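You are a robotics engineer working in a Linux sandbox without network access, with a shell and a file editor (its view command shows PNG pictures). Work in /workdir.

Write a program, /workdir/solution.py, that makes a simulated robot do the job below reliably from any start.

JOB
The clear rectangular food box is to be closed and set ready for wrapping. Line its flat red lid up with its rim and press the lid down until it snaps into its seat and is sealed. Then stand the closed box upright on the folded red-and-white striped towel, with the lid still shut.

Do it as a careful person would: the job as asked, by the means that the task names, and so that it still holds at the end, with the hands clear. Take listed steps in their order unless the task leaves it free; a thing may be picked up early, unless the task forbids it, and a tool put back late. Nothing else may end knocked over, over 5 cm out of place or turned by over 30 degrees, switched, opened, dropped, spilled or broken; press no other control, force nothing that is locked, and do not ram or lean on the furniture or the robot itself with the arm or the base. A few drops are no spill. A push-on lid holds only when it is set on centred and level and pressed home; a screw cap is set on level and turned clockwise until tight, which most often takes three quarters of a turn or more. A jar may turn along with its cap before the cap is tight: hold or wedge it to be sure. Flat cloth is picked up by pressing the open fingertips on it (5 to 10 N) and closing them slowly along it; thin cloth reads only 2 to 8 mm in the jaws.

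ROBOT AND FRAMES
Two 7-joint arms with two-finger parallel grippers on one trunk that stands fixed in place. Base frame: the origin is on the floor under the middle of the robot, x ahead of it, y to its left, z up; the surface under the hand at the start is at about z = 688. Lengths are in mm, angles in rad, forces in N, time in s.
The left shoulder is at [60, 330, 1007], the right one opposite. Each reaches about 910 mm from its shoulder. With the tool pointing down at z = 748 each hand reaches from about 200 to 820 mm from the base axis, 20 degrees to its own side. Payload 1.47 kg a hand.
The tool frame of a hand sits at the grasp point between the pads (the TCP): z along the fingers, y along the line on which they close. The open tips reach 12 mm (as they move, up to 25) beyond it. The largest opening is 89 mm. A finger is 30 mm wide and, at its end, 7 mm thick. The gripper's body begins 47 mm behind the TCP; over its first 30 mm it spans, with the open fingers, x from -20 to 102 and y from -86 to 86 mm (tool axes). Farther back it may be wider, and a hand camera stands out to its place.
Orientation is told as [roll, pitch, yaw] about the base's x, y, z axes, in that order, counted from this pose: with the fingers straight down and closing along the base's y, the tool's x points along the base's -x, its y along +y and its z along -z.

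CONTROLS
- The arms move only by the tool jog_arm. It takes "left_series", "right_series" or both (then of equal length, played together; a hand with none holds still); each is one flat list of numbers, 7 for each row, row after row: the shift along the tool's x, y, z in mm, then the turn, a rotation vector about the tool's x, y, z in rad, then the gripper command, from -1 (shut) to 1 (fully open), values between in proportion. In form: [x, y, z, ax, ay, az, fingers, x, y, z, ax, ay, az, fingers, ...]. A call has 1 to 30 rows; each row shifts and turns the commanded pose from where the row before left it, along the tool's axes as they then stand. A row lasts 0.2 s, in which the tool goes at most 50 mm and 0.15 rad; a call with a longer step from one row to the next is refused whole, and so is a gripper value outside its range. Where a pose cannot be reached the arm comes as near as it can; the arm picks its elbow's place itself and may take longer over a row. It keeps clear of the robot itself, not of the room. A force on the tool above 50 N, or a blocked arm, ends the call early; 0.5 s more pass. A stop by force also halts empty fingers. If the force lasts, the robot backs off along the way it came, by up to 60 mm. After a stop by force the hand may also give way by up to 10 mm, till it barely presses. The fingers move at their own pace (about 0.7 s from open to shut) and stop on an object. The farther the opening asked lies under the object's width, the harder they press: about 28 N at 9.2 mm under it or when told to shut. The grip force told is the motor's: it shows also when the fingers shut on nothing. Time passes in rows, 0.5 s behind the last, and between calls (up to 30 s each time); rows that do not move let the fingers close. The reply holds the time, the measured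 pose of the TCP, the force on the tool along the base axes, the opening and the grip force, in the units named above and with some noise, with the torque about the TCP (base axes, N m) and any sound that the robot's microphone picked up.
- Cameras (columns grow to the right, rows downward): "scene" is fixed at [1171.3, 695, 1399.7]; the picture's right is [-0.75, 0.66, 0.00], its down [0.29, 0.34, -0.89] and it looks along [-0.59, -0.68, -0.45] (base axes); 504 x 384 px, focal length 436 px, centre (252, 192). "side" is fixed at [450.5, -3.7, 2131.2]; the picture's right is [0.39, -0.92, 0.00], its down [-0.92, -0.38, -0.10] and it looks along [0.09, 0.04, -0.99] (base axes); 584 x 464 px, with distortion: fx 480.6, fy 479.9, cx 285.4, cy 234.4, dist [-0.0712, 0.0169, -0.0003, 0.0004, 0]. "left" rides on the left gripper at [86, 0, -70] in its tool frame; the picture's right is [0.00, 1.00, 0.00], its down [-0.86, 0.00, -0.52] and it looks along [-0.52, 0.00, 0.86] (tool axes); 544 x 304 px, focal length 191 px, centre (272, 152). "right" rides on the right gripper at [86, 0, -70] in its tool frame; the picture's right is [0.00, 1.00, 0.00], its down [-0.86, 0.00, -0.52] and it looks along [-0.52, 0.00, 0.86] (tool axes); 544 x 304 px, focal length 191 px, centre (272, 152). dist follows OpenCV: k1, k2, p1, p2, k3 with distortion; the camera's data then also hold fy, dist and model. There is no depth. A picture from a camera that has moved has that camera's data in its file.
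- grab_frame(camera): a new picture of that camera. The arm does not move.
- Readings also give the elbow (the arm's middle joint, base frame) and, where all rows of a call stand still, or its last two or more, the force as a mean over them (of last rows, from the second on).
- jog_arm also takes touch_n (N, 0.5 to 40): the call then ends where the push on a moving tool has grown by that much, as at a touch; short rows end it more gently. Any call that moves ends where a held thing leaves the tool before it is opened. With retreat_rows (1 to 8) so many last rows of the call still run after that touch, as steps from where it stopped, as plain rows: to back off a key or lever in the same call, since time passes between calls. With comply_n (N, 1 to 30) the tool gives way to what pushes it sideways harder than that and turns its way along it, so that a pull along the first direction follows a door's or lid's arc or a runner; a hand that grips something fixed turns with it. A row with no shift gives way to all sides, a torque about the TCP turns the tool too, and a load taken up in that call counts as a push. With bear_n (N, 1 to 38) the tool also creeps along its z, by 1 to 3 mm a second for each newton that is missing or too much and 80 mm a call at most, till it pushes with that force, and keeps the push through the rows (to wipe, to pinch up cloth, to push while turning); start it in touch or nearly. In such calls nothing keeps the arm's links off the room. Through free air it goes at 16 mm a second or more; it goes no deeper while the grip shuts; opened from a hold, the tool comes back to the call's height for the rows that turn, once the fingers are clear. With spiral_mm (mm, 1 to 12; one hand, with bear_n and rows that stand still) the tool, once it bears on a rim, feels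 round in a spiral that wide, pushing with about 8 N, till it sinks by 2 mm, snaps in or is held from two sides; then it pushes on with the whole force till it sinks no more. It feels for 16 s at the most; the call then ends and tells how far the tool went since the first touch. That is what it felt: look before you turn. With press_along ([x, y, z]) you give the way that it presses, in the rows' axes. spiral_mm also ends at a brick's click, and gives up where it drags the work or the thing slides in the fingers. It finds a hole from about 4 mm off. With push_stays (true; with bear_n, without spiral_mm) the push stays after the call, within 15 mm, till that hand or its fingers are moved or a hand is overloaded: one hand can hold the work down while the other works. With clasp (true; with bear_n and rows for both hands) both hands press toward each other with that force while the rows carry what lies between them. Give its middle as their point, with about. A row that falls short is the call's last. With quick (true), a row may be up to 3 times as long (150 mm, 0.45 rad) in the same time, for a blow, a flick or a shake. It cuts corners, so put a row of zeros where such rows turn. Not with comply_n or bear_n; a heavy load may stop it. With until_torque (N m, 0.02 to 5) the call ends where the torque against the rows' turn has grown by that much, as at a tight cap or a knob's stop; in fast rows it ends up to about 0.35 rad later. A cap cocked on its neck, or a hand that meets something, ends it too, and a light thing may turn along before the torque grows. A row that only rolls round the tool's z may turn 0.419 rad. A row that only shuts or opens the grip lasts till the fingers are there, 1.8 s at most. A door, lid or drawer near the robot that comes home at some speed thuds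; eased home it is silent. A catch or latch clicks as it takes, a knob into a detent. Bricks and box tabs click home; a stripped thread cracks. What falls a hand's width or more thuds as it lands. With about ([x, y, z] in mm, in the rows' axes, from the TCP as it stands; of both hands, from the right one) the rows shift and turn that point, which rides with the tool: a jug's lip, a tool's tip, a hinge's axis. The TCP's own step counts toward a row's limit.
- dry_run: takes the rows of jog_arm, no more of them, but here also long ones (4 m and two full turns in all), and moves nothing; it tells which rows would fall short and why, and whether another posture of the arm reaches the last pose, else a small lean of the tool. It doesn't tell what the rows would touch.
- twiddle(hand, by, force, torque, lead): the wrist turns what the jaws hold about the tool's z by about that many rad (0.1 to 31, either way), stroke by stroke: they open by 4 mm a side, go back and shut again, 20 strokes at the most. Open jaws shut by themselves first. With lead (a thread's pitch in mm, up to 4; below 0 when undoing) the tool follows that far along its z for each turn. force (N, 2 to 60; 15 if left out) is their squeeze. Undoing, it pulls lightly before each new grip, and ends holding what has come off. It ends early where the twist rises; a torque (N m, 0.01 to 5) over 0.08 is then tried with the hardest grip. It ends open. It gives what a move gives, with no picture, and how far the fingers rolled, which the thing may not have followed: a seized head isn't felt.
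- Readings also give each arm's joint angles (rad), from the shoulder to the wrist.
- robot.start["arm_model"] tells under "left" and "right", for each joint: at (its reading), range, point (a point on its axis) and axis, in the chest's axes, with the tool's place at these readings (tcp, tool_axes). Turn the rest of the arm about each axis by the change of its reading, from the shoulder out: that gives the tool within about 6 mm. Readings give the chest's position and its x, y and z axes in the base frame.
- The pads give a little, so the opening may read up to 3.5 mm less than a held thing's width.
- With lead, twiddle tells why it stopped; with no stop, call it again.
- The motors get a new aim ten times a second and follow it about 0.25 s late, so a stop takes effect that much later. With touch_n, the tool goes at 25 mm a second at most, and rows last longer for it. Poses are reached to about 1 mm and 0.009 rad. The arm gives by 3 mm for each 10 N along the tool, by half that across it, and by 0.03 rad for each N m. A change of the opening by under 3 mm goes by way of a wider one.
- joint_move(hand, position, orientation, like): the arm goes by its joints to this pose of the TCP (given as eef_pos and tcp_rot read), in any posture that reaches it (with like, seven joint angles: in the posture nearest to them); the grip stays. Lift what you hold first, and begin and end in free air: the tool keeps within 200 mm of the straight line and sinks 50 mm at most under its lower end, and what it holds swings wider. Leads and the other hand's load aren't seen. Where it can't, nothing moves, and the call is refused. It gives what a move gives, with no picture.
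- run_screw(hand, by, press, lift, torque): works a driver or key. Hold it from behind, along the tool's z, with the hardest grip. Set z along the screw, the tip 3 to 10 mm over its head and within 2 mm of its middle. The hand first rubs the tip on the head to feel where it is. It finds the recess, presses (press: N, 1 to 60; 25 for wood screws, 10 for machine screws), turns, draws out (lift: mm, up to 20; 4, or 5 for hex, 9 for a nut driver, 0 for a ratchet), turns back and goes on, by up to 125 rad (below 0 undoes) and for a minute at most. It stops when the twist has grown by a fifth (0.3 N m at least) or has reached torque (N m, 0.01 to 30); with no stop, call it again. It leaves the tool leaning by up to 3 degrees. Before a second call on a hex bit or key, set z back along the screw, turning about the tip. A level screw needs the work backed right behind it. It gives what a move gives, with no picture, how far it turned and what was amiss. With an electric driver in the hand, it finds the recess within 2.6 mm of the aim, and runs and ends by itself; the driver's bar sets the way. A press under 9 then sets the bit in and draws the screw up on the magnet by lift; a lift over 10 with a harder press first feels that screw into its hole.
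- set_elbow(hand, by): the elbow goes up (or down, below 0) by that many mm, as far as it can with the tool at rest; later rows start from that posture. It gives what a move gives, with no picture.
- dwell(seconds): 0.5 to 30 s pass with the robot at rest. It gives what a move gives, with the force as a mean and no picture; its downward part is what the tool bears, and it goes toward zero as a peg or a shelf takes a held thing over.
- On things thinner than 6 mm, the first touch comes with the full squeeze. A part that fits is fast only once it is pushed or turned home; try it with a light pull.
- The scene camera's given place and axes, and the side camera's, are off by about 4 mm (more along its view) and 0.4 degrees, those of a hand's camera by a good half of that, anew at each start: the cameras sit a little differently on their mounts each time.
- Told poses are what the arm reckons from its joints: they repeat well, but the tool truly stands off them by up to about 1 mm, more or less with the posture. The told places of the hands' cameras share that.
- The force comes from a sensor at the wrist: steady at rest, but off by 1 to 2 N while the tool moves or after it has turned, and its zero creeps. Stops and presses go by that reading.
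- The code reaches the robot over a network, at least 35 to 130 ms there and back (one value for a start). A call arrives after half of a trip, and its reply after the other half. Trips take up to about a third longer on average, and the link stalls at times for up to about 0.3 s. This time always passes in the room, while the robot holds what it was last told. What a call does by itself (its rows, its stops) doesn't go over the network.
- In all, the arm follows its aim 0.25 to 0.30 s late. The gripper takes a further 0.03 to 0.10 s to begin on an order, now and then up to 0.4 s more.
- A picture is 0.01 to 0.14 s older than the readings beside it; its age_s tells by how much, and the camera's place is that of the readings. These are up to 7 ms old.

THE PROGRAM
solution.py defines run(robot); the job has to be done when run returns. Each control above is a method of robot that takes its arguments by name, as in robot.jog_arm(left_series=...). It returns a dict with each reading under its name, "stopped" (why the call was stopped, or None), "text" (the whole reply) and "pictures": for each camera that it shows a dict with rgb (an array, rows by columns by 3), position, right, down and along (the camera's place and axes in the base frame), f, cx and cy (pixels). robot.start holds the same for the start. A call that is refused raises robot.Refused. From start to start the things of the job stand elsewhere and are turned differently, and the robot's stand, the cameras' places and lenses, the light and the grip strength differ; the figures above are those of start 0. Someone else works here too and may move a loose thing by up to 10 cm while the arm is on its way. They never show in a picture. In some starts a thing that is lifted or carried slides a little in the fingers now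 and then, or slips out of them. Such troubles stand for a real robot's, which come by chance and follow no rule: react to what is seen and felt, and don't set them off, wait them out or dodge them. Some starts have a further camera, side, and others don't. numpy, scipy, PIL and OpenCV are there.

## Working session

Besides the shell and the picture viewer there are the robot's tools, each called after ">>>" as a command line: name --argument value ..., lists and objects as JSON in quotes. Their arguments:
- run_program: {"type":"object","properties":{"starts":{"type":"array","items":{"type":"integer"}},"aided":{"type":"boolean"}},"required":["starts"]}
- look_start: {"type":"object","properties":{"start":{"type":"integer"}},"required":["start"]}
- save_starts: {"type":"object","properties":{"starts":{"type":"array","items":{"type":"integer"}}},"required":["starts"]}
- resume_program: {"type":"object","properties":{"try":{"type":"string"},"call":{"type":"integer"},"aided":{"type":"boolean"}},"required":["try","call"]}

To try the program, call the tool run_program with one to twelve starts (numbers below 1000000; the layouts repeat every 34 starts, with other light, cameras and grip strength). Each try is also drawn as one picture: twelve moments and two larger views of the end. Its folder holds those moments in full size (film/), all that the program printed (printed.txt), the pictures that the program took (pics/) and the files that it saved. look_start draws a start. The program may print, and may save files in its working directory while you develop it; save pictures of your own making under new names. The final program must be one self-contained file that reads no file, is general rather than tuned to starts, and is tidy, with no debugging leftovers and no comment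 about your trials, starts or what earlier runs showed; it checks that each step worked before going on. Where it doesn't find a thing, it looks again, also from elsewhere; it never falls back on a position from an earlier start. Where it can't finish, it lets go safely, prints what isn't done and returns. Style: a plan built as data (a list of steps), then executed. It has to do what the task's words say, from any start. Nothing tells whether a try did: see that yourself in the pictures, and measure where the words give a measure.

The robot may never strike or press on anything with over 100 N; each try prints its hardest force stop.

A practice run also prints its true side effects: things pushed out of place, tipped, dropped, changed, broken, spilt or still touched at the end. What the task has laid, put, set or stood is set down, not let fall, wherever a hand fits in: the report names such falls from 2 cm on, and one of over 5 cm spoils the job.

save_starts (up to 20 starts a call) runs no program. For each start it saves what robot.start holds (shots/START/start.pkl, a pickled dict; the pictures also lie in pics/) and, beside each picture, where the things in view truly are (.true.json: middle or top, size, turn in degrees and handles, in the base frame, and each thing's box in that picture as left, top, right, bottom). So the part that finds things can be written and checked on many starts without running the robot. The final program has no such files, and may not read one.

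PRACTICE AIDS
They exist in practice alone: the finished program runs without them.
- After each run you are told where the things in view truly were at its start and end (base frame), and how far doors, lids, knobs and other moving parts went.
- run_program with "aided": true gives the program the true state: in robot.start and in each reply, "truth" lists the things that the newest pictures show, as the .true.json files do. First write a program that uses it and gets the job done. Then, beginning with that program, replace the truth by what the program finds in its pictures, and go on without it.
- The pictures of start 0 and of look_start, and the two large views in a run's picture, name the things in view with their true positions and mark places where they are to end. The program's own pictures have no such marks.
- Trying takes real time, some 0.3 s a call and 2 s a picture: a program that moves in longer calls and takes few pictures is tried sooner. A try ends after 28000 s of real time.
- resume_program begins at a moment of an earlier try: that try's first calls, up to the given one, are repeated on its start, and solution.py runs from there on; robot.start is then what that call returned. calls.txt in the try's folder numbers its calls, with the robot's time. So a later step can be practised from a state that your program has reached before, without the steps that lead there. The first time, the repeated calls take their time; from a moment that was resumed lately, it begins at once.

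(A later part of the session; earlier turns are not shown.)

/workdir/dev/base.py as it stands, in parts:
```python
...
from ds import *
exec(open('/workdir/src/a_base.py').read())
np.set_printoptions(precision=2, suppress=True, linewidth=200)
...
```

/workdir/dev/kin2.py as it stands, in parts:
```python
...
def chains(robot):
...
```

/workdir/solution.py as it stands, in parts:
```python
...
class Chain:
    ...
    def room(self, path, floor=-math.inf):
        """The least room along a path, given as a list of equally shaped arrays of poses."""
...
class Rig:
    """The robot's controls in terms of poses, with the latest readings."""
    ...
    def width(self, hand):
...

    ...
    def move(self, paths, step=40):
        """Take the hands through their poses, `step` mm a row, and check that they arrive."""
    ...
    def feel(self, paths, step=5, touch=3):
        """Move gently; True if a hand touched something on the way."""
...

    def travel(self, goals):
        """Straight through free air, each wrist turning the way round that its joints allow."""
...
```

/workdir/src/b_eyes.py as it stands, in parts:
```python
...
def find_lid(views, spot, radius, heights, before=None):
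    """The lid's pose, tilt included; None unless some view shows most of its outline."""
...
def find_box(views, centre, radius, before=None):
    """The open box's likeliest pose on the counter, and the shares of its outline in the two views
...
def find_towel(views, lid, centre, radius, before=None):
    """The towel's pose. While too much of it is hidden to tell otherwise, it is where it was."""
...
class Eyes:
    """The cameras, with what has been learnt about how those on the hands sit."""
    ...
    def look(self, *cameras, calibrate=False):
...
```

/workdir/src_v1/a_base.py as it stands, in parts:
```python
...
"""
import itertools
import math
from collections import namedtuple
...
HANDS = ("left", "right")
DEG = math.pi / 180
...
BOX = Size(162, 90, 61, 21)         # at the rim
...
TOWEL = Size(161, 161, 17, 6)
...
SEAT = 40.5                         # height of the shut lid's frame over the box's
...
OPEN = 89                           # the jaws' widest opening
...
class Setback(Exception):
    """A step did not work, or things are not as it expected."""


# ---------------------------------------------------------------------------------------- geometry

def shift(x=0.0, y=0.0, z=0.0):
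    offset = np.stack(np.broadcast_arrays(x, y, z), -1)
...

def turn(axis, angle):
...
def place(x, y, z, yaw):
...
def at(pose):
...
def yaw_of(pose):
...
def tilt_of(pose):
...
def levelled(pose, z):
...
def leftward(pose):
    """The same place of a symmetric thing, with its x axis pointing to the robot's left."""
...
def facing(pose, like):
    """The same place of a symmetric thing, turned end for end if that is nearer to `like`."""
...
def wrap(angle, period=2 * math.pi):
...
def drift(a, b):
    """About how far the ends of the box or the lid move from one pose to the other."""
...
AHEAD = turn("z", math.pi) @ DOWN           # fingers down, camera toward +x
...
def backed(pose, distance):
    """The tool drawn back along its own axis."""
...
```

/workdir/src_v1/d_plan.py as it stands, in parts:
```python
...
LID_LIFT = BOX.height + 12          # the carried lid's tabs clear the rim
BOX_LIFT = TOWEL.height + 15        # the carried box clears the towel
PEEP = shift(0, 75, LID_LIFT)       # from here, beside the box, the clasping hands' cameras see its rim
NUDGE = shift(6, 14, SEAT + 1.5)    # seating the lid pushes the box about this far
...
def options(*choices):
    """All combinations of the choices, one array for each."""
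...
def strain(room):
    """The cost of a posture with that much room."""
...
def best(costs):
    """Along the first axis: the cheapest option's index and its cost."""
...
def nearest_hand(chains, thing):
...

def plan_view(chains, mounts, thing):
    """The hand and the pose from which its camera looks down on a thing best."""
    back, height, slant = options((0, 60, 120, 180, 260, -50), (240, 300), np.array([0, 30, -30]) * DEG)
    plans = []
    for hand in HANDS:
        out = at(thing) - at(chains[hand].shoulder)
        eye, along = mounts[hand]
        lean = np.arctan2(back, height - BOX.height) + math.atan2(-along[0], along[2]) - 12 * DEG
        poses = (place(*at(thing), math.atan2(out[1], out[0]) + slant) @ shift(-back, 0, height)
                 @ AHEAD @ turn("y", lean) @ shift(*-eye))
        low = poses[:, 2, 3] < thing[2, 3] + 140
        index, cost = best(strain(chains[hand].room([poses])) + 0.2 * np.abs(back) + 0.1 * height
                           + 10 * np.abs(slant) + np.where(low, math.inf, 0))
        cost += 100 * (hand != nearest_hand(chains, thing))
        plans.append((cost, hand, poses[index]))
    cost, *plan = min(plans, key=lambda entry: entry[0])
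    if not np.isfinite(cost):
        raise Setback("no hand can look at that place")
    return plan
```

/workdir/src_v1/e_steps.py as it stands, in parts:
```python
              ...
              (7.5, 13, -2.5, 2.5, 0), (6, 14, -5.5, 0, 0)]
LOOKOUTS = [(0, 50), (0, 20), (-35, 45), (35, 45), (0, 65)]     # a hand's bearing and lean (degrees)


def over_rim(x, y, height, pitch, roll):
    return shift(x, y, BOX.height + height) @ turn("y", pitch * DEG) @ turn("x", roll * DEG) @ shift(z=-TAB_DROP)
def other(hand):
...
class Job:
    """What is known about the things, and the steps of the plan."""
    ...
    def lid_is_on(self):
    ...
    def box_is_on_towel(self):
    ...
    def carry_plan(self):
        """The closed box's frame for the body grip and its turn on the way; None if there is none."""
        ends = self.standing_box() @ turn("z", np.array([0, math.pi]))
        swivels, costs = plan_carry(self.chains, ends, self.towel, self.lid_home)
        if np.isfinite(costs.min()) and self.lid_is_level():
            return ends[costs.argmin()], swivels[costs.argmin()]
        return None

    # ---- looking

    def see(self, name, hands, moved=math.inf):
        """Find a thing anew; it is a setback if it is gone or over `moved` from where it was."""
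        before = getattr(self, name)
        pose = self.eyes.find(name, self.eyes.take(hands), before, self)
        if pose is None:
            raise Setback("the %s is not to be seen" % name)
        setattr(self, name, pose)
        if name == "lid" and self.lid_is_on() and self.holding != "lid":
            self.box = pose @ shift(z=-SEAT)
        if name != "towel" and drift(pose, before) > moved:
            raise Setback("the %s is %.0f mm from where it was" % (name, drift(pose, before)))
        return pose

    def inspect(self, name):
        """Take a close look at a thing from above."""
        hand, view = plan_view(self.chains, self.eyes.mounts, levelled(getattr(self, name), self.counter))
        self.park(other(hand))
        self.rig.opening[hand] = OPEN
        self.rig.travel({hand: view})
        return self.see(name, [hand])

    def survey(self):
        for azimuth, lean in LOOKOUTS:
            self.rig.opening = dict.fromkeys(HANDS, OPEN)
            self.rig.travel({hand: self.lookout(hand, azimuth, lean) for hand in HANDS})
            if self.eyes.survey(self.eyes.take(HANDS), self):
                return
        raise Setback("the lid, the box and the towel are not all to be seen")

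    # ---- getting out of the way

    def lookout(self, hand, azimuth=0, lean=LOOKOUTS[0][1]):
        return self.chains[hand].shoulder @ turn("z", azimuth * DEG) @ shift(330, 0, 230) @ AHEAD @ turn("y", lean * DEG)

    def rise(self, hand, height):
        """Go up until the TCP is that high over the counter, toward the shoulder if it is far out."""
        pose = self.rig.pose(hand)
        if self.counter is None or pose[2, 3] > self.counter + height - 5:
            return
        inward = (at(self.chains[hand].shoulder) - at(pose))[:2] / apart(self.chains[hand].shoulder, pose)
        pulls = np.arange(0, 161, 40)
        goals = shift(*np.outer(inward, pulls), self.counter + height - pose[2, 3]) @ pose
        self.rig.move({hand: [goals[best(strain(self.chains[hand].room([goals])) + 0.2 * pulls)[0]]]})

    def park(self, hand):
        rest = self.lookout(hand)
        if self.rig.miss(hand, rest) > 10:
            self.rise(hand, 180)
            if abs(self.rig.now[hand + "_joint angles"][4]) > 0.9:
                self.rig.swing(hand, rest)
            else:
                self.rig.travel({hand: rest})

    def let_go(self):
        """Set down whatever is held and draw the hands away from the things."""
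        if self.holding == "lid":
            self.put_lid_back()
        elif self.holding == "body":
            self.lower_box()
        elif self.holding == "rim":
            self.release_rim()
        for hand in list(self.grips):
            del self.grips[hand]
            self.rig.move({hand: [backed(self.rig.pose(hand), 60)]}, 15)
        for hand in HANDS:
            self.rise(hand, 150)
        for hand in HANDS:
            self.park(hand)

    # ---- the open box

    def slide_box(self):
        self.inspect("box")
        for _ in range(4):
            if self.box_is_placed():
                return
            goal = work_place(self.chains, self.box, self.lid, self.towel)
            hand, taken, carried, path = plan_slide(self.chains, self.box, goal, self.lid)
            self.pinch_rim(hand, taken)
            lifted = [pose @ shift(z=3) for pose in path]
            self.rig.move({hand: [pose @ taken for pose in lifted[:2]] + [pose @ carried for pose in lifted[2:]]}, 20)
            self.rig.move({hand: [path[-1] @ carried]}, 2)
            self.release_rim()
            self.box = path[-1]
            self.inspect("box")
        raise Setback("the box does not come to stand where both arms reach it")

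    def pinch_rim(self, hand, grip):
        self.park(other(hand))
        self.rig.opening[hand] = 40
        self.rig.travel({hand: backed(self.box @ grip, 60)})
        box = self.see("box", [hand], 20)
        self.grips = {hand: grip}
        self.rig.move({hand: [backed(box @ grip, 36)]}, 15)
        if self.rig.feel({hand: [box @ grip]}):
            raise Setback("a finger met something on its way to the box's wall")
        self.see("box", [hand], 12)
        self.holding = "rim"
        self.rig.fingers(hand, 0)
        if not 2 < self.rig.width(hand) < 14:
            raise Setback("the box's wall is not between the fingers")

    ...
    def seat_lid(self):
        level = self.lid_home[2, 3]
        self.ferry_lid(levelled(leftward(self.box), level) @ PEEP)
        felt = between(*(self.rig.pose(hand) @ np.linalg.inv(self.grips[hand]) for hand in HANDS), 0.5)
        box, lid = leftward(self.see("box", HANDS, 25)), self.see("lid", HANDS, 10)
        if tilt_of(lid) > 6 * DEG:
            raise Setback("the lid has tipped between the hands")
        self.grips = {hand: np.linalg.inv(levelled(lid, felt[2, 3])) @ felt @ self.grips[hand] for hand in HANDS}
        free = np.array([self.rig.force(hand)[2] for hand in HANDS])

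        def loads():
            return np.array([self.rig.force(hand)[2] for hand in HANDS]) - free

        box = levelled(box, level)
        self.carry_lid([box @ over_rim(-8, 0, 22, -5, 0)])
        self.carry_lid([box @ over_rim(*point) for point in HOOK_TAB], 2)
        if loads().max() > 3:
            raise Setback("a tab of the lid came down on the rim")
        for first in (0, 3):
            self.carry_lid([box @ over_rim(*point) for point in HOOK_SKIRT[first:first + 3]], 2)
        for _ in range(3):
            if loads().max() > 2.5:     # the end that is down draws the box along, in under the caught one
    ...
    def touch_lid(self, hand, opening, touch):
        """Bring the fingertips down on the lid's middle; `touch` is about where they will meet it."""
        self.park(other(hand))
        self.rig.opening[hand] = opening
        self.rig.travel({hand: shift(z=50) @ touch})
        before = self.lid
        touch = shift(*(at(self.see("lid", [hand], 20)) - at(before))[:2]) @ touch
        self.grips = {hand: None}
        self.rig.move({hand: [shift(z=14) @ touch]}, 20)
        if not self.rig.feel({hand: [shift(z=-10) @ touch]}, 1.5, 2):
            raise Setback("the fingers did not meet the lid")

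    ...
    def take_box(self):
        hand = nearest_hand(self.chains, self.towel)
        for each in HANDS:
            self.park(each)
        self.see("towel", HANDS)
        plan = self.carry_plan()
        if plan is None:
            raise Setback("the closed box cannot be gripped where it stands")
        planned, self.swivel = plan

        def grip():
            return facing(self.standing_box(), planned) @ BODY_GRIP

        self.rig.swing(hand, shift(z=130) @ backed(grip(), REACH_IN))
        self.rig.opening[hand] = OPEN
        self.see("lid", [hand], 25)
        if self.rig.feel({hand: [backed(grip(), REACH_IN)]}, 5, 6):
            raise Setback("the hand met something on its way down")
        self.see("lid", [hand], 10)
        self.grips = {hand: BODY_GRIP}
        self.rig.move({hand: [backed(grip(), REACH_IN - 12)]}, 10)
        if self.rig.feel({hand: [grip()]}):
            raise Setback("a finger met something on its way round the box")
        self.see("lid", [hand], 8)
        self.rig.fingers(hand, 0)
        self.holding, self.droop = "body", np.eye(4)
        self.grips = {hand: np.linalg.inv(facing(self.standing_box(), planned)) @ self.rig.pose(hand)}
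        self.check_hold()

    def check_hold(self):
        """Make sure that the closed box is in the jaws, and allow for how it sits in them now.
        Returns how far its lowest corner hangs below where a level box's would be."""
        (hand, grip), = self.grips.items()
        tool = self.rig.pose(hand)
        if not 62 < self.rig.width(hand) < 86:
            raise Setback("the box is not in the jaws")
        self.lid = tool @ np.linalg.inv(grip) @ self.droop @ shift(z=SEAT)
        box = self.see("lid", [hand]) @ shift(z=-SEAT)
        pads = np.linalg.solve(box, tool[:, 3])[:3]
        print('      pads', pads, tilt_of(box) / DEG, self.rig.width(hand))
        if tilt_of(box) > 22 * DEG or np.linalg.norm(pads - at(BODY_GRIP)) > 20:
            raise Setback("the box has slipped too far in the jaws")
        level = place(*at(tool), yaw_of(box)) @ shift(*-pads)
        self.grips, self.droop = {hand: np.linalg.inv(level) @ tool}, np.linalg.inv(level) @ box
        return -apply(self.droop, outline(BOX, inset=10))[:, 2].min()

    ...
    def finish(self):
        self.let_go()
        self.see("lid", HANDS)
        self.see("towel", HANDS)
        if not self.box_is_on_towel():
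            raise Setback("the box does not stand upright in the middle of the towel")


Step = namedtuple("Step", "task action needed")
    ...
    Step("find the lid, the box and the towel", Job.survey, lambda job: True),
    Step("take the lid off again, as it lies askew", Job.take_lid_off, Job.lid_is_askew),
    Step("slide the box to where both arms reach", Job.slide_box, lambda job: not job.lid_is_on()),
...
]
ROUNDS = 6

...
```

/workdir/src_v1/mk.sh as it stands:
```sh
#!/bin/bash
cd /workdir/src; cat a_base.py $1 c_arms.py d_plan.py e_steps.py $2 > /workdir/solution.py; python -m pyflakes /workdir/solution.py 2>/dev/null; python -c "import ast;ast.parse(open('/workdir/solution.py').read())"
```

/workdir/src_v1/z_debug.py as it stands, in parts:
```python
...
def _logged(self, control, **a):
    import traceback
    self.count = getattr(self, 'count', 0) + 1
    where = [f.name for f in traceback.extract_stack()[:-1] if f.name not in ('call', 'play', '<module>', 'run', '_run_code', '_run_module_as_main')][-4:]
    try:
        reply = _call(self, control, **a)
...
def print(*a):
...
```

```bash
cd /workdir; python - <<'EOF'
p='/workdir/src/e_steps.py'; s=open(p).read()
i=s.index('    # ---- looking'); j=s.index('    # ---- getting out of the way')
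s=s[:i]+'''    # ---- looking

    def update(self, name, pose, moved):
        """Note where a thing is now; it is a setback if it is gone or over `moved` from where it was."""
        before = getattr(self, name)
        if pose is None:
            raise Unseen("the %s is not to be seen" % name)
        setattr(self, name, facing(pose, before))
        if drift(pose, before) > moved:
            raise Setback("the %s is %.0f mm from where it was" % (name, drift(pose, before)))

    def see_lid(self, views, moved=math.inf):
        heights = (self.lid[2, 3], self.counter, self.counter + SEAT + TOWEL.height / 2)
        self.update("lid", find_lid(views, at(self.lid), NEARBY, heights, self.lid), moved)
        if self.holding != "lid" and self.lid_is_on():
            self.box = self.lid @ shift(z=-SEAT)
        elif self.holding != "lid" and abs(self.lid[2, 3] - self.counter) < 8 and tilt_of(self.lid) < 3 * DEG:
            self.counter = self.lid[2, 3]
            self.box, self.towel = levelled(self.box, self.counter), levelled(self.towel, self.counter)

    def see_box(self, views, moved=math.inf):
        pose, share = find_box(views, at(self.box), NEARBY, self.box)
        self.update("box", pose if share > 0.4 else None, moved)

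    def see_towel(self):
        views = self.eyes.look(*HANDS, *self.eyes.fixed)
        self.towel = find_towel(views, self.lid, at(self.towel), NEARBY, self.towel)

    def inspect(self, thing, see):
        """Take a close look at a thing from above, and from other sides if that does not show it."""
        for hand, pose in plan_views(self.chains, self.eyes.mounts, levelled(thing, self.counter))[:3]:
            self.park(other(hand))
            self.rig.opening[hand] = OPEN
            self.rig.travel({hand: pose})
            with contextlib.suppress(Unseen):
                return see(self.eyes.look(hand))
        raise Setback("a close look did not show the thing that was looked for")

    def inspect_lid(self):
        self.inspect(self.lid, self.see_lid)

    def inspect_box(self):
        self.inspect(self.box, self.see_box)

    def survey(self):
        """Look over the whole counter from one pair of lookouts after another, till all is found."""
        views, found = self.eyes.look(*self.eyes.fixed) if False else [], False
        for azimuth, lean in LOOKOUTS:
            self.rig.opening = dict.fromkeys(HANDS, OPEN)
            self.rig.travel({hand: self.lookout(hand, azimuth, lean) for hand in HANDS})
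            views += self.eyes.look(*HANDS, calibrate=True)
            found, sure = self.find_all(views + self.eyes.look(*self.eyes.fixed))
            if sure:
                return
        if not found:
            raise Setback("the lid, the box and the towel are not all to be seen")

    def find_all(self, views):
        """Whether the views show the lid and the towel, and whether they leave no doubt of the box."""
        heights = range(600, 1101, 25) if self.counter is None else self.counter + np.array([0, SEAT + TOWEL.height / 2])
        lid = find_lid(views, WORKSPACE, WORKSPACE_RADIUS, heights)
        if lid is None:
            return False, False
        self.lid, self.counter = lid, self.counter or lid[2, 3]
        middle = np.r_[WORKSPACE, self.counter]
        self.box, share = (lid @ shift(z=-SEAT), 1) if self.lid_is_on() else find_box(views, middle, WORKSPACE_RADIUS)
        self.towel = find_towel(views, lid, middle, WORKSPACE_RADIUS, self.towel)
        return self.towel is not None, self.towel is not None and share > 0.95

'''.replace("views, found = self.eyes.look(*self.eyes.fixed) if False else [], False","views = []")+s[j:]
def rep(a,b,n=1):
    global s
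    assert s.count(a)==n,(a,s.count(a))
    s=s.replace(a,b)
rep('self.inspect("box")','self.inspect_box()',2)
rep('''        box = self.see("box", [hand], 20)
        self.grips = {hand: grip}
        self.rig.move({hand: [backed(box @ grip, 36)]}, 15)
        if self.rig.feel({hand: [box @ grip]}):''','''        self.see_box(self.eyes.look(hand), 20)
        self.grips = {hand: grip}
        self.rig.move({hand: [backed(self.box @ grip, 36)]}, 15)
        if self.rig.feel({hand: [self.box @ grip]}):''')
rep('self.see("box", [hand], 12)','self.see_box(self.eyes.look(hand), 12)')
rep('''        box, lid = leftward(self.see("box", HANDS, 25)), self.see("lid", HANDS, 10)
        if tilt_of(lid) > 6 * DEG:''','''        views = self.eyes.look(*HANDS)
        self.see_box(views, 25)
        self.see_lid(views, 10)
        if tilt_of(self.lid) > 6 * DEG:''')
rep('np.linalg.inv(levelled(lid, felt[2, 3]))','np.linalg.inv(levelled(self.lid, felt[2, 3]))')
rep('box = levelled(box, level)','box = levelled(leftward(self.box), level)')
rep('''        touch = shift(*(at(self.see("lid", [hand], 20)) - at(before))[:2]) @ touch''','''        self.see_lid(self.eyes.look(hand), 20)
        touch = shift(*at(self.lid) - at(before)) @ touch''')
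rep('''        box = self.see("lid", [hand]) @ shift(z=-SEAT)
''','''        self.see_lid(self.eyes.look(hand))
        box = self.lid @ shift(z=-SEAT)
''')
rep("""        print('      pads', pads, tilt_of(box) / DEG, self.rig.width(hand))\n""","")
import re
s=re.sub(r'self\.see\("lid", HANDS', 'self.see_lid(self.eyes.look(*HANDS)', s)
s=re.sub(r'self\.see\("lid", \[hand\]', 'self.see_lid(self.eyes.look(hand)', s)
s=s.replace('self.see("towel", HANDS)','self.see_towel()')
rep('''        self.let_go()
        self.see_lid(self.eyes.look(*HANDS))
        self.see_towel()
        if not self.box_is_on_towel():
            raise Setback("the box does not stand upright in the middle of the towel")
''','''        self.let_go()
        self.inspect_lid()
        self.see_towel()
        self.let_go()
        if not self.box_is_on_towel():
            raise Setback("the box does not stand upright in the middle of the towel")
''')
rep('''    Step("take the lid off again''','''    Step("look at the lid from close by", Job.inspect_lid, lambda job: True),
    Step("take the lid off again''')
rep('''LOOKOUTS = [(0, 50), (0, 20), (-35, 45), (35, 45), (0, 65)]     # a hand's bearing and lean (degrees)
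''','''LOOKOUTS = [(0, 50), (0, 20), (-35, 45), (35, 45), (0, 65)]     # a hand's bearing and lean (degrees)
WORKSPACE, WORKSPACE_RADIUS = (500, 0), 800                     # all that the arms could reach
NEARBY = 140                                                    # as far as a thing may have been moved
''')
rep("ROUNDS = 6","ROUNDS = 10")
open(p,'w').write(s)

p='/workdir/src/a_base.py'; s=open(p).read()
rep("import itertools\n","import contextlib\nimport itertools\n")
rep('''    """A step did not work, or things are not as it expected."""
''','''    """A step did not work, or things are not as it expected."""


class Unseen(Setback):
    """The pictures do not show a thing."""
''')
open(p,'w').write(s)

p='/workdir/src/d_plan.py'; s=open(p).read()
rep("PEEP = shift(0, 75, LID_LIFT)","PEEP = shift(0, 46, LID_LIFT)")
i=s.index("def plan_view(")
s=s[:i]+'''def plan_views(chains, mounts, thing):
    """Hands and poses from which their cameras look down on a thing, the best first."""
    back, height = options((0, 60, 120, 180, 260, -50), (240, 300))
    plans = []
    for hand, slant in itertools.product(HANDS, np.array([0, 30, -30]) * DEG):
        out = at(thing) - at(chains[hand].shoulder)
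        eye, along = mounts[hand]
        lean = np.arctan2(back, height - BOX.height) + math.atan2(-along[0], along[2]) - 12 * DEG
        poses = (place(*at(thing), math.atan2(out[1], out[0]) + slant) @ shift(-back, 0, height)
                 @ AHEAD @ turn("y", lean) @ shift(*-eye))
        low = poses[:, 2, 3] < thing[2, 3] + 140
        index, cost = best(strain(chains[hand].room([poses])) + 0.2 * np.abs(back) + 0.1 * height + np.where(low, math.inf, 0))
        plans.append((cost + 10 * abs(slant) + 100 * (hand != nearest_hand(chains, thing)), hand, poses[index]))
    return [plan for cost, *plan in sorted(plans, key=lambda entry: entry[0]) if np.isfinite(cost)]


'''
open(p,'w').write(s)

p='/workdir/src/z_debug.py'; s=open(p).read()
s+='''

import pickle, time
np.set_printoptions(precision=2, suppress=True, linewidth=170)
_state = dict(truth={}, n=0, job=None)
_NAMES = {'lid': 'lid', 'box': 'food box', 'towel': 'folded tea towel'}
def trace(name, pose, shares):
    t = _state['truth'].get(_NAMES[name])
    line = '            %-5s at %s yaw %.1f tilt %.1f q %s' % (name, np.round(at(pose), 1), yaw_of(pose) / DEG, tilt_of(pose) / DEG, np.round(shares, 2))
    if t:
        c = at(pose @ shift(z={'lid': 18.5, 'box': 30.5, 'towel': 8.5}[name]))
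        line += '  ERR %s yaw %.1f (tilt %.1f)' % (np.round(c - t['centre'], 1), wrap(yaw_of(pose) / DEG - t['yaw'], 90 if name == 'towel' else 180), t['tilt'])
    print(line)
_look = Eyes.look
def _dumped(self, *cameras, **k):
    _state['pics'] = {}
    views = _look(self, *cameras, **k)
    _state['n'] += 1
    job = _state['job']
    pickle.dump(dict(pics=_state['pics'], truth={k: _state['truth'].get(v) for k, v in _NAMES.items()}, holding=job.holding, clock=self.rig.now['clock'], cor=dict(self.errors),
                     job=dict(lid=job.lid, box=job.box, towel=job.towel, counter=job.counter), hands={h: (self.rig.pose(h), self.rig.width(h)) for h in HANDS}), open('see%03d.pkl' % _state['n'], 'wb'))
    print('          look', _state['n'], cameras, 't %.1f' % self.rig.now['clock'], [self.rig.width(h) for h in HANDS], self.errors if k else '')
    return views
Eyes.look = _dumped
_call2 = Rig.call
def _noted(self, control, **a):
    reply = _call2(self, control, **a)
    for t in reply.get('truth', []): _state['truth'][t['name']] = t
    if control == 'grab_frame': _state['pics'][a['camera']] = reply['pictures'][a['camera']]
    return reply
Rig.call = _noted
_init = Job.__init__
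def _init2(self, robot):
    _state['job'] = self; _init(self, robot)
Job.__init__ = _init2
'''
s=s.replace("('call', 'play', '<module>',","('call', '_noted', 'play', '<module>',")
open(p,'w').write(s)
EOF
src/mk.sh b_eyes.py z_debug.py; grep -n 'self.see(' solution.py
```

```text
(no output)
```

```bash
cd /workdir; python - <<'EOF'
p='/workdir/src/e_steps.py'; s=open(p).read()
def rep(a,b,n=1):
    global s
    assert s.count(a)==n,(a,s.count(a))
    s=s.replace(a,b)
rep("touch = shift(*at(self.lid) - at(before)) @ touch","touch = shift(*(at(self.lid) - at(before))[:2]) @ touch")
rep('''        heights = range(600, 1101, 25) if self.counter is None else self.counter + np.array([0, SEAT + TOWEL.height / 2])
        lid = find_lid(views, WORKSPACE, WORKSPACE_RADIUS, heights)
        if lid is None:
            return False, False
        self.lid, self.counter = lid, self.counter or lid[2, 3]
''','''        untouched = self.lid_home is None       # then the lid's height tells the counter's
        heights = range(600, 1101, 25) if untouched else self.counter + np.array([0, SEAT + TOWEL.height / 2])
        lid = find_lid(views, WORKSPACE, WORKSPACE_RADIUS, heights)
        if lid is None:
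            return False, False
        self.lid, self.counter = lid, lid[2, 3] if untouched else self.counter
''')
open(p,'w').write(s)
EOF
src/mk.sh b_eyes.py z_debug.py
```

```text
(no output)
```

>>> run_program --starts '[0,3,13]' --aided true

```text
start 0: the program ran to its end; ended at 149 s after 115 calls; force stops 0; side effects: none; picture: runs/029_start0/film.png
truly, at the start (base frame, mm): food box middle [733.0, -213.0, 940.0], turned 54.0 degrees; folded tea towel middle [832.0, 224.0, 918.0], turned -174.0 degrees; spray head middle [264.0, -825.0, 1159.0], slid to -0.0 (shut 0.0, open 70.0); tap spout middle [357.0, -920.0, 1256.0], turned to -0.0 degrees (shut 0.0, open 75.0); lid middle [516.0, -21.0, 928.0], turned -135.0 degrees; soap pump middle [693.0, -762.0, 1092.0], slid to -0.0 (shut 0.0, open 13.0); steel pot middle [278.0, -659.0, 764.0], turned -135.0 degrees; mug middle [410.0, -645.0, 772.0], turned -94.0 degrees; tap lever middle [361.0, -1034.0, 1049.0], turned to 0.0 degrees (shut 0.0, open 32.0); hand soap bottle middle [696.0, -762.0, 992.0], turned -123.0 degrees; tall cut glass middle [531.0, -616.0, 785.0], turned -123.0 degrees
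truly, at the end (base frame, mm): food box middle [828.0, 222.0, 957.0], turned 116.0 degrees; folded tea towel middle [832.0, 224.0, 918.0], turned -174.0 degrees
truly, parts that move: spray head slides from 0 (shut) to 70 (open) mm: -0 at the start, -0 to -0 on the way, -0 at the end; tap spout turns from 0 (shut) to 75 (open) degrees: -0 at the start, -0 to -0 on the way, -0 at the end; soap pump slides from 0 (shut) to 13 (open) mm: -0 at the start, -0 to -0 on the way, -0 at the end; tap lever turns from 0 (shut) to 32 (open) degrees: 0 at the start, 0 to 0 on the way, 0 at the end; wide unit top drawer slides from 0 (shut) to 420 (open) mm: 0 at the start, 0 to 0 on the way, 0 at the end; dial turns from 0 (shut) to 355 (open) degrees: 0 at the start, 0 to 0 on the way, 0 at the end
Done: the closed box stands on the towel.

start 3: the program ran to its end; ended at 271 s after 193 calls; force stops 0; side effects: none; picture: runs/029_start3/film.png
truly, at the start (base frame, mm): food box middle [610.0, 409.0, 940.0], turned 49.0 degrees; folded tea towel middle [384.0, 552.0, 918.0], turned 67.0 degrees; lid middle [330.0, 350.0, 928.0], turned -90.0 degrees; spray boost button middle [702.0, -396.0, 1164.0], slid to -0.0 (shut 0.0, open 2.0); spray head middle [720.0, -397.0, 1159.0], slid to -0.0 (shut 0.0, open 70.0)
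truly, at the end (base frame, mm): food box middle [389.0, 544.0, 957.0], turned 117.0 degrees; folded tea towel middle [384.0, 552.0, 918.0], turned 67.0 degrees; spray boost button middle [702.0, -396.0, 1164.0], slid to -0.0 (shut 0.0, open 2.0); lid middle [389.0, 544.0, 986.0], turned -63.0 degrees; spray head middle [720.0, -397.0, 1159.0], slid to -0.0 (shut 0.0, open 70.0); tumbler middle [585.0, 565.0, 956.0], turned -90.0 degrees
truly, parts that move: spray boost button slides from 0 (shut) to 2 (open) mm: -0 at the start, -0 to -0 on the way, -0 at the end; spray head slides from 0 (shut) to 70 (open) mm: -0 at the start, -0 to -0 on the way, -0 at the end; wide unit top drawer slides from 0 (shut) to 420 (open) mm: 0 at the start, 0 to 0 on the way, 0 at the end
setback: the box is 90 mm from where it was
setback: the hands could not carry the lid on
Done: the closed box stands on the towel.

start 13: the program ran to its end; ended at 161 s after 114 calls; force stops 0; side effects: none; picture: runs/029_start13/film.png
truly, at the start (base frame, mm): food box middle [624.0, -224.0, 940.0], turned 0.0 degrees; folded tea towel middle [663.0, 104.0, 918.0], turned 114.0 degrees; spray head middle [229.0, -861.0, 1159.0], slid to -0.0 (shut 0.0, open 70.0); tap spout middle [321.0, -955.0, 1256.0], turned to -0.0 degrees (shut 0.0, open 75.0); lid middle [481.0, -56.0, 928.0], turned -135.0 degrees; soap pump middle [657.0, -798.0, 1092.0], slid to -0.0 (shut 0.0, open 13.0); mug middle [375.0, -681.0, 772.0], turned -94.0 degrees; steel pot middle [242.0, -695.0, 764.0], turned -135.0 degrees; tall cut glass middle [495.0, -652.0, 785.0], turned -123.0 degrees; mug middle [389.0, -532.0, 772.0], turned -16.0 degrees; hand soap bottle middle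 [661.0, -797.0, 992.0], turned -123.0 degrees; mug middle [457.0, -735.0, 772.0], turned -37.0 degrees; tap lever middle [325.0, -1069.0, 1049.0], turned to 0.0 degrees (shut 0.0, open 32.0); wooden cup middle [320.0, -588.0, 751.0], turned -115.0 degrees
truly, at the end (base frame, mm): food box middle [660.0, 104.0, 957.0], turned -63.0 degrees; folded tea towel middle [663.0, 104.0, 918.0], turned 114.0 degrees; lid middle [660.0, 104.0, 986.0], turned -63.0 degrees
truly, parts that move: spray head slides from 0 (shut) to 70 (open) mm: -0 at the start, -0 to -0 on the way, -0 at the end; tap spout turns from 0 (shut) to 75 (open) degrees: -0 at the start, -0 to -0 on the way, -0 at the end; soap pump slides from 0 (shut) to 13 (open) mm: -0 at the start, -0 to -0 on the way, -0 at the end; tap lever turns from 0 (shut) to 32 (open) degrees: 0 at the start, 0 to 0 on the way, 0 at the end; wide unit top drawer slides from 0 (shut) to 420 (open) mm: 0 at the start, 0 to 0 on the way, 0 at the end
Done: the closed box stands on the towel.
```

```bash
cd /workdir; cat runs/029_start0/notes.txt; cat runs/029_start3/notes.txt
```

```text
   0.0 s  find the lid, the box and the towel
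          look 1 ('left', 'right') t 5.4 [88.8, 88.8] {'left': array([0.88, 0.34, 2.82]), 'right': array([-0.83, -1.19, -1.9 ])}
          look 2 ('scene', 'side') t 5.4 [88.8, 88.8] 
            lid   at [515.8 -21.8 910.4] yaw 45.0 tilt 0.2 q [1. 1. 1. 1.]
            box   at [ 731.9 -212.5  910.4] yaw 54.6 tilt 0.0 q 1.76  ERR [-1.1  0.5  0.9] yaw 0.6 (tilt 0.0)
            towel at [828.  224.  910.4] yaw 8.2 tilt 0.0 q [2.9 0. ]  ERR [-4.   0.   0.9] yaw 2.2 (tilt 0.0)
   5.4 s  look at the lid from close by
          look 3 ('right',) t 12.7 [88.8, 88.8] 
            lid   at [516.1 -21.4 910.7] yaw 45.2 tilt 0.2 q [1.]  ERR [-0.  -0.4  1.2] yaw 0.2 (tilt 0.0)
  12.7 s  slide the box to where both arms reach
          look 4 ('right',) t 14.7 [88.8, 88.8] 
            box   at [ 733.  -212.8  910.5] yaw 54.2 tilt 0.0 q 0.88  ERR [-0.   0.2  1. ] yaw 0.2 (tilt 0.0)
          look 5 ('right',) t 20.4 [88.8, 40.5] 
            box   at [ 732.9 -212.9  910.3] yaw 54.8 tilt 0.0 q 0.83  ERR [-0.1  0.1  0.8] yaw 0.8 (tilt 0.0)
          look 6 ('right',) t 23.8 [88.8, 40.0] 
            box   at [ 733.5 -212.9  910.1] yaw 55.0 tilt 0.0 q 0.8  ERR [0.5 0.1 0.6] yaw 1.0 (tilt 0.0)
          look 7 ('right',) t 37.4 [88.8, 88.8] 
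            box   at [ 638.9 -125.8  910.2] yaw 100.2 tilt 0.0 q 0.94  ERR [-0.1  0.2  0.7] yaw 0.2 (tilt 0.0)
  37.4 s  pick up the lid
          look 8 ('left', 'right') t 44.1 [0.0, 0.0] 
            lid   at [516.  -20.3 910.4] yaw 45.1 tilt 1.1 q [1. 1.]  ERR [0.4 0.6 0.9] yaw 0.1 (tilt 0.0)
          look 9 ('left', 'right') t 45.5 [0.0, 0.0] 
            lid   at [516.7 -20.1 910. ] yaw 45.0 tilt 0.8 q [1. 1.]  ERR [0.9 0.8 0.5] yaw -0.0 (tilt 0.0)
          look 10 ('left', 'right') t 47.6 [0.0, 0.0] 
            lid   at [516.2 -20.  909.5] yaw 45.1 tilt 0.9 q [0.86 0.99]  ERR [ 0.4  0.8 -0. ] yaw 0.1 (tilt 0.0)
  53.6 s  line the lid up with the rim
          look 11 ('left', 'right') t 59.6 [0.0, 0.0] 
            box   at [ 638.5 -125.6  909.5] yaw 99.9 tilt 0.0 q 1.03  ERR [-0.5  0.4  0. ] yaw -0.1 (tilt 0.0)
            lid   at [ 597.5 -136.4  984.6] yaw 99.9 tilt 1.0 q [0.81 0.89]  ERR [-0.3  0.8  0.1] yaw -0.1 (tilt 1.0)
          look 12 ('left', 'right') t 82.2 [0.0, 0.0] 
            lid   at [ 620.7 -120.3  951.9] yaw 101.9 tilt 0.1 q [1. 1.]  ERR [-0.3  0.7 -0.6] yaw -0.1 (tilt 0.0)
  82.2 s  press the lid home
          look 13 ('right',) t 88.4 [0.0, 0.0] 
            lid   at [ 621.1 -120.4  951.9] yaw 101.6 tilt 0.3 q [0.94]  ERR [ 0.   0.5 -0.6] yaw -0.4 (tilt 0.0)
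          look 14 ('right',) t 96.4 [0.0, 0.0] 
            lid   at [ 622.1 -120.7  951. ] yaw 101.6 tilt 0.3 q [0.95]  ERR [0.  0.3 0.5] yaw 0.6 (tilt 0.0)
  96.4 s  pick up the closed box
          look 15 ('left', 'right', 'scene', 'side') t 100.6 [0.0, 0.0] 
            towel at [828.  224.  909.5] yaw 8.2 tilt 0.0 q [2.96 2.96]  ERR [-4.  0. -0.] yaw 2.2 (tilt 0.0)
          look 16 ('left',) t 104.2 [0.0, 0.0] 
            lid   at [ 621.5 -118.9  952.6] yaw 101.0 tilt 1.2 q [0.88]  ERR [-0.3  1.8  2.1] yaw 0.0 (tilt 0.0)
          look 17 ('left',) t 110.2 [88.8, 0.0] 
            lid   at [ 621.7 -119.9  950. ] yaw 101.1 tilt 0.5 q [1.]  ERR [-0.3  0.9 -0.5] yaw 0.1 (tilt 0.0)
          look 18 ('left',) t 114.5 [88.8, 0.0] 
            lid   at [ 622.2 -119.4  950.1] yaw 101.4 tilt 0.4 q [1.]  ERR [ 0.3  1.5 -0.4] yaw 0.4 (tilt 0.0)
          look 19 ('left',) t 116.4 [78.4, 0.0] 
            lid   at [ 622.6 -120.   950.2] yaw 101.0 tilt 0.4 q [1.]  ERR [ 0.7  1.9 -0.3] yaw -0.0 (tilt 0.0)
 116.4 s  stand the box on the towel
          look 20 ('left',) t 117.5 [78.4, 0.0] 
            lid   at [ 622.4 -120.2  981.1] yaw 100.9 tilt 0.5 q [1.]  ERR [ 0.5  1.7 -0.4] yaw -0.1 (tilt 0.0)
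          look 21 ('left', 'right', 'scene', 'side') t 117.5 [78.4, 0.0] 
            towel at [836.  224.  909.5] yaw 8.2 tilt 0.0 q [2.15 2.13]  ERR [ 4.  0. -0.] yaw 2.2 (tilt 0.0)
          look 22 ('left',) t 119.5 [78.4, 0.0] 
            lid   at [560.7 -58.2 982.7] yaw 101.1 tilt 0.3 q [1.]  ERR [-0.3  1.7 -0.8] yaw 0.1 (tilt 0.0)
          look 23 ('left', 'right', 'scene', 'side') t 119.5 [78.4, 0.0] 
            towel at [836.  224.  909.5] yaw 8.2 tilt 0.0 q [2.18 2.16]  ERR [ 4.  0. -0.] yaw 2.2 (tilt 0.0)
          look 24 ('left',) t 122.1 [78.4, 0.0] 
            lid   at [694.9  82.5 982.8] yaw 108.6 tilt 0.5 q [0.99]  ERR [-0.   1.4 -0.7] yaw -0.4 (tilt 0.0)
          look 25 ('left', 'right', 'scene', 'side') t 122.1 [78.4, 0.0] 
            towel at [828.  224.  909.5] yaw 0.0 tilt 0.0 q [1.79 1.79]  ERR [-4.  0. -0.] yaw -6.0 (tilt 0.0)
          look 26 ('left',) t 124.8 [78.4, 0.0] 
            lid   at [827.4 223.4 981.9] yaw 115.9 tilt 0.1 q [0.99]  ERR [-0.6  1.4 -0.6] yaw -0.1 (tilt 0.0)
          look 27 ('left', 'right', 'scene', 'side') t 124.8 [78.4, 0.0] 
            towel at [836.  224.  909.5] yaw 8.2 tilt 0.0 q [1.35 1.29]  ERR [ 4.  0. -0.] yaw 2.2 (tilt 0.0)
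          look 28 ('left',) t 133.0 [88.8, 0.0] 
            lid   at [827.5 223.6 966.6] yaw -64.0 tilt 0.6 q [0.97]  ERR [-0.4  1.4 -0.9] yaw 0.0 (tilt 0.0)
 133.0 s  clear the hands and check the result
          look 29 ('left',) t 143.4 [88.8, 0.0] 
            lid   at [827.8 222.8 968. ] yaw -63.8 tilt 0.6 q [0.91]  ERR [-0.3  0.9  0.5] yaw 0.2 (tilt 0.0)
          look 30 ('left', 'right', 'scene', 'side') t 143.4 [88.8, 0.0] 
            towel at [836.  224.  909.5] yaw 8.2 tilt 0.0 q [1.39 1.35]  ERR [ 4.  0. -0.] yaw 2.2 (tilt 0.0)
Done: the closed box stands on the towel.
   0.0 s  find the lid, the box and the towel
          look 1 ('left', 'right') t 5.4 [88.8, 88.8] {'left': array([-0.52, -1.56,  1.82]), 'right': array([-1.65, -1.93, -1.02])}
          look 2 ('scene', 'side') t 5.4 [88.8, 88.8] 
            lid   at [330.6 350.1 914.4] yaw 90.0 tilt 0.1 q [1. 0. 1. 1.]  ERR [0.7 0.1 4.9] yaw 0.0 (tilt 0.0)
            box   at [608.1 408.1 914.4] yaw 49.1 tilt 0.0 q 1.78  ERR [-1.9 -0.9  4.9] yaw 0.1 (tilt 0.0)
            towel at [388.  544.  914.4] yaw 65.5 tilt 0.0 q [2.09 0.  ]  ERR [ 4.  -8.   4.9] yaw -1.5 (tilt 0.0)
   5.4 s  look at the lid from close by
          look 3 ('left',) t 11.9 [88.8, 88.8] 
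            lid   at [329.8 349.9 913. ] yaw 89.5 tilt 0.3 q [0.98]  ERR [-0.1 -0.1  3.5] yaw -0.5 (tilt 0.0)
  11.9 s  slide the box to where both arms reach
          look 4 ('left',) t 13.9 [88.8, 88.8] 
            box   at [609.1 406.4 912.8] yaw 49.9 tilt 0.0 q 0.54  ERR [-0.9 -2.6  3.3] yaw 0.9 (tilt 0.0)
          look 5 ('left',) t 20.3 [40.0, 88.8] 
            box   at [610.  409.3 912.5] yaw 48.6 tilt 0.0 q 0.68  ERR [0.  0.3 3. ] yaw -0.4 (tilt 0.0)
          look 6 ('left',) t 23.8 [40.0, 88.8] 
            box   at [610.6 409.9 912.1] yaw 49.2 tilt 0.0 q 0.7  ERR [0.6 0.9 2.6] yaw 0.2 (tilt 0.0)
          look 7 ('left',) t 35.7 [88.8, 88.8] 
            box   at [450.8 322.7 912.6] yaw 90.3 tilt 0.0 q 0.64  ERR [-0.2 -1.3  3.1] yaw 0.3 (tilt 0.0)
  35.7 s  pick up the lid
          look 8 ('left', 'right') t 42.1 [0.0, 0.0] 
            lid   at [328.4 349.9 910.4] yaw 89.7 tilt 1.8 q [1.   0.97]  ERR [-1.  -0.2  0.8] yaw -0.3 (tilt 0.0)
          look 9 ('left', 'right') t 43.7 [0.0, 0.0] 
            lid   at [328.4 349.6 909.8] yaw 89.9 tilt 1.2 q [1.   0.97]  ERR [-1.2 -0.3  0.3] yaw -0.1 (tilt 0.0)
          look 10 ('left', 'right') t 45.8 [0.0, 0.0] 
            lid   at [328.3 349.7 909.4] yaw 89.9 tilt 0.6 q [0.79 0.93]  ERR [-1.5 -0.2 -0.1] yaw -0.1 (tilt 0.0)
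  51.8 s  line the lid up with the rim
          look 11 ('left', 'right') t 55.2 [0.0, 0.0] 
            box   at [527.4 276.8 909.5] yaw 90.2 tilt 0.0 q 0.63  ERR [-0.6  0.8  0. ] yaw 0.2 (tilt 0.0)
          setback: the box is 90 mm from where it was
  79.5 s  find the lid, the box and the towel
          look 12 ('left', 'right') t 81.3 [88.8, 88.8] {'left': array([-0.39, -1.75,  1.68]), 'right': array([-1.66, -2.3 , -0.7 ])}
          look 13 ('scene', 'side') t 81.3 [88.8, 88.8] 
            lid   at [330.4 350.2 913.7] yaw 90.3 tilt 0.5 q [1.   0.   1.   0.99]  ERR [0.6 0.2 4.2] yaw 0.3 (tilt 0.0)
            box   at [527.  273.8 909.4] yaw 90.6 tilt 0.0 q 1.45  ERR [-1.  -2.2 -0.1] yaw 0.6 (tilt 0.0)
            towel at [388.  544.  909.4] yaw 65.5 tilt 0.0 q [2.29 2.29]  ERR [ 4.  -8.  -0.1] yaw -1.5 (tilt 0.0)
  81.3 s  look at the lid from close by
          look 14 ('left',) t 85.3 [88.8, 88.8] 
            lid   at [330.3 350.3 912.7] yaw 89.9 tilt 0.8 q [1.]  ERR [0.1 0.5 3.2] yaw -0.1 (tilt 0.0)
  85.3 s  slide the box to where both arms reach
          look 15 ('left',) t 87.3 [88.8, 88.8] 
            box   at [527.4 274.4 912.6] yaw 89.1 tilt 0.0 q 0.59  ERR [-0.6 -1.6  3.1] yaw -0.9 (tilt 0.0)
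  87.3 s  pick up the lid
          look 16 ('left', 'right') t 94.7 [0.0, 0.0] 
            lid   at [328.4 350.  910.2] yaw 90.1 tilt 1.7 q [1.   0.98]  ERR [-1.   0.   0.7] yaw 0.1 (tilt 0.0)
          look 17 ('left', 'right') t 96.4 [0.0, 0.0] 
            lid   at [328.5 350.  909.8] yaw 90.3 tilt 1.4 q [1.   0.97]  ERR [-1.   0.   0.3] yaw 0.3 (tilt 0.0)
          look 18 ('left', 'right') t 98.5 [0.0, 0.0] 
            lid   at [328.6 349.9 909.2] yaw 90.4 tilt 0.7 q [0.78 0.94]  ERR [-1.2 -0.1 -0.3] yaw 0.4 (tilt 0.0)
 105.2 s  line the lid up with the rim
          look 19 ('left', 'right') t 112.5 [0.0, 0.0] 
            box   at [527.2 276.5 909.3] yaw 89.9 tilt 0.0 q 1.07  ERR [-0.8  0.5 -0.2] yaw -0.1 (tilt 0.0)
            lid   at [481.6 274.6 983.4] yaw 89.6 tilt 0.8 q [0.78 0.86]  ERR [-1.7  0.6 -0.1] yaw -0.4 (tilt 0.0)
          setback: the hands could not carry the lid on
 151.7 s  find the lid, the box and the towel
          look 20 ('left', 'right') t 153.5 [88.8, 88.8] {'left': array([-0.6 , -2.12,  1.59]), 'right': array([-1.45, -2.29, -1.04])}
          look 21 ('scene', 'side') t 153.5 [88.8, 88.8] 
            lid   at [328.9 351.8 914.6] yaw 88.1 tilt 0.3 q [1.   0.   1.   0.98]  ERR [0.  0.9 5.1] yaw 0.1 (tilt 0.0)
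            box   at [527.  285.1 909.2] yaw 89.5 tilt 0.0 q 1.54  ERR [-1.  -1.9 -0.3] yaw 0.5 (tilt 0.0)
            towel at [388.  544.  909.2] yaw 65.5 tilt 0.0 q [2.32 2.32]  ERR [ 4.  -8.  -0.3] yaw -1.5 (tilt 0.0)
 153.5 s  look at the lid from close by
          look 22 ('left',) t 157.4 [88.8, 88.8] 
            lid   at [327.9 352.  912.6] yaw 87.6 tilt 3.4 q [1.]  ERR [-0.4  1.8  3.1] yaw -0.4 (tilt 0.0)
 157.4 s  slide the box to where both arms reach
          look 23 ('left',) t 159.5 [88.8, 88.8] 
            box   at [528.1 287.1 909.2] yaw 89.2 tilt 0.0 q 0.61  ERR [ 0.1  0.1 -0.3] yaw 0.2 (tilt 0.0)
 159.5 s  pick up the lid
          look 24 ('left', 'right') t 168.4 [0.0, 0.0] 
            lid   at [327.5 351.5 910.2] yaw 88.2 tilt 1.7 q [1. 1.]  ERR [-1.   0.5  0.7] yaw 0.2 (tilt 0.0)
          look 25 ('left', 'right') t 170.0 [0.0, 0.0] 
            lid   at [327.6 351.8 909.6] yaw 88.2 tilt 1.2 q [1.   0.98]  ERR [-1.   0.8  0.1] yaw 0.2 (tilt 0.0)
          look 26 ('left', 'right') t 172.1 [0.0, 0.0] 
            lid   at [327.4 351.6 909.1] yaw 88.1 tilt 1.0 q [0.78 0.96]  ERR [-1.3  0.6 -0.5] yaw 0.1 (tilt 0.0)
 178.1 s  line the lid up with the rim
          look 27 ('left', 'right') t 184.9 [0.0, 0.0] 
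            box   at [527.2 287.6 909.1] yaw 89.6 tilt 0.0 q 0.88  ERR [-0.8  0.6 -0.4] yaw 0.6 (tilt 0.0)
            lid   at [482.7 287.4 983.1] yaw 90.5 tilt 1.2 q [0.79 0.81]  ERR [-1.6  0.1  0.6] yaw 0.5 (tilt 1.0)
          look 28 ('left', 'right') t 207.8 [0.0, 0.0] 
            lid   at [511.5 292.6 951.7] yaw 87.0 tilt 0.1 q [1.   0.95]  ERR [-1.5 -0.3 -0.8] yaw -0.0 (tilt 0.0)
 207.8 s  press the lid home
          look 29 ('left',) t 214.2 [0.0, 0.0] 
            lid   at [512.2 292.6 952.2] yaw 86.4 tilt 0.8 q [0.97]  ERR [-0.6 -0.4 -0.3] yaw -0.6 (tilt 0.0)
          look 30 ('left',) t 222.1 [0.0, 0.0] 
            lid   at [514.  292.8 951.4] yaw 86.5 tilt 0.2 q [0.97]  ERR [-0.  -0.3  0.9] yaw -0.5 (tilt 0.0)
 222.1 s  pick up the closed box
          look 31 ('left', 'right', 'scene', 'side') t 226.4 [0.0, 0.0] 
            towel at [388.  544.  909.1] yaw 65.5 tilt 0.0 q [2.63 2.63]  ERR [ 4.  -8.  -0.4] yaw -1.5 (tilt 0.0)
          look 32 ('left',) t 230.4 [0.0, 0.0] 
            lid   at [513.5 291.5 952. ] yaw 87.3 tilt 0.8 q [0.88]  ERR [-0.5 -1.3  1.5] yaw 0.3 (tilt 0.0)
          look 33 ('left',) t 236.6 [88.8, 0.0] 
            lid   at [513.2 292.  950.6] yaw 87.2 tilt 0.7 q [0.95]  ERR [-0.6 -0.9  0.1] yaw 0.2 (tilt 0.0)
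          look 34 ('left',) t 241.2 [88.8, 0.0] 
            lid   at [513.6 291.7 950.8] yaw 87.3 tilt 0.2 q [1.]  ERR [-0.4 -1.3  0.3] yaw 0.3 (tilt 0.0)
          look 35 ('left',) t 242.8 [78.0, 0.0] 
            lid   at [512.8 292.4 950.9] yaw 87.0 tilt 0.5 q [0.97]  ERR [-0.1 -1.5  0.4] yaw -0.0 (tilt 0.0)
 242.8 s  stand the box on the towel
          look 36 ('left',) t 244.0 [78.0, 0.0] 
            lid   at [512.4 292.3 981.5] yaw 87.0 tilt 0.8 q [0.96]  ERR [ 0.2 -0.7 -0. ] yaw 1.0 (tilt 0.0)
          look 37 ('left', 'right', 'scene', 'side') t 244.0 [78.0, 0.0] 
            towel at [388.  544.  909.1] yaw 65.5 tilt 0.0 q [2.1 2.1]  ERR [ 4.  -8.  -0.4] yaw -1.5 (tilt 0.0)
          look 38 ('left',) t 246.2 [78.0, 0.0] 
            lid   at [402.6 328.6 982.6] yaw 86.8 tilt 0.8 q [0.99]  ERR [-0.7 -0.4  0.1] yaw 0.8 (tilt 0.0)
          look 39 ('left', 'right', 'scene', 'side') t 246.2 [78.0, 0.0] 
            towel at [388.  544.  909.1] yaw 65.5 tilt 0.0 q [1.75 1.75]  ERR [ 4.  -8.  -0.4] yaw -1.5 (tilt 0.0)
          look 40 ('left',) t 248.3 [78.0, 0.0] 
            lid   at [395.8 436.3 981.8] yaw 101.4 tilt 0.2 q [1.]  ERR [-0.2 -0.7 -0.7] yaw -0.6 (tilt 0.0)
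          look 41 ('left', 'right', 'scene', 'side') t 248.3 [78.0, 0.0] 
            towel at [388.  544.  909.1] yaw 65.5 tilt 0.0 q [1.45 1.45]  ERR [ 4.  -8.  -0.4] yaw -1.5 (tilt 0.0)
          look 42 ('left',) t 250.5 [78.0, 0.0] 
            lid   at [388.4 543.4 982.2] yaw 117.0 tilt 0.2 q [1.]  ERR [ 0.3 -0.5 -0.3] yaw -0.0 (tilt 0.0)
          look 43 ('left', 'right', 'scene', 'side') t 250.5 [78.0, 0.0] 
            towel at [388.  544.  909.1] yaw 65.5 tilt 0.0 q [1.03 1.03]  ERR [ 4.  -8.  -0.4] yaw -1.5 (tilt 0.0)
          look 44 ('left',) t 258.4 [88.8, 0.0] 
            lid   at [389.2 542.5 966.8] yaw 116.9 tilt 0.7 q [0.95]  ERR [ 0.1 -1.3 -0.7] yaw -0.1 (tilt 0.0)
 258.4 s  clear the hands and check the result
          look 45 ('left',) t 267.7 [88.8, 0.0] 
            lid   at [388.8 544.3 969.3] yaw 116.7 tilt 0.7 q [0.88]  ERR [-0.3  0.1  1.8] yaw -0.3 (tilt 0.0)
          look 46 ('left', 'right', 'scene', 'side') t 267.7 [88.8, 0.0] 
            towel at [388.  544.  909.1] yaw 65.5 tilt 0.0 q [1.28 1.28]  ERR [ 4.  -8.  -0.4] yaw -1.5 (tilt 0.0)
Done: the closed box stands on the towel.
```

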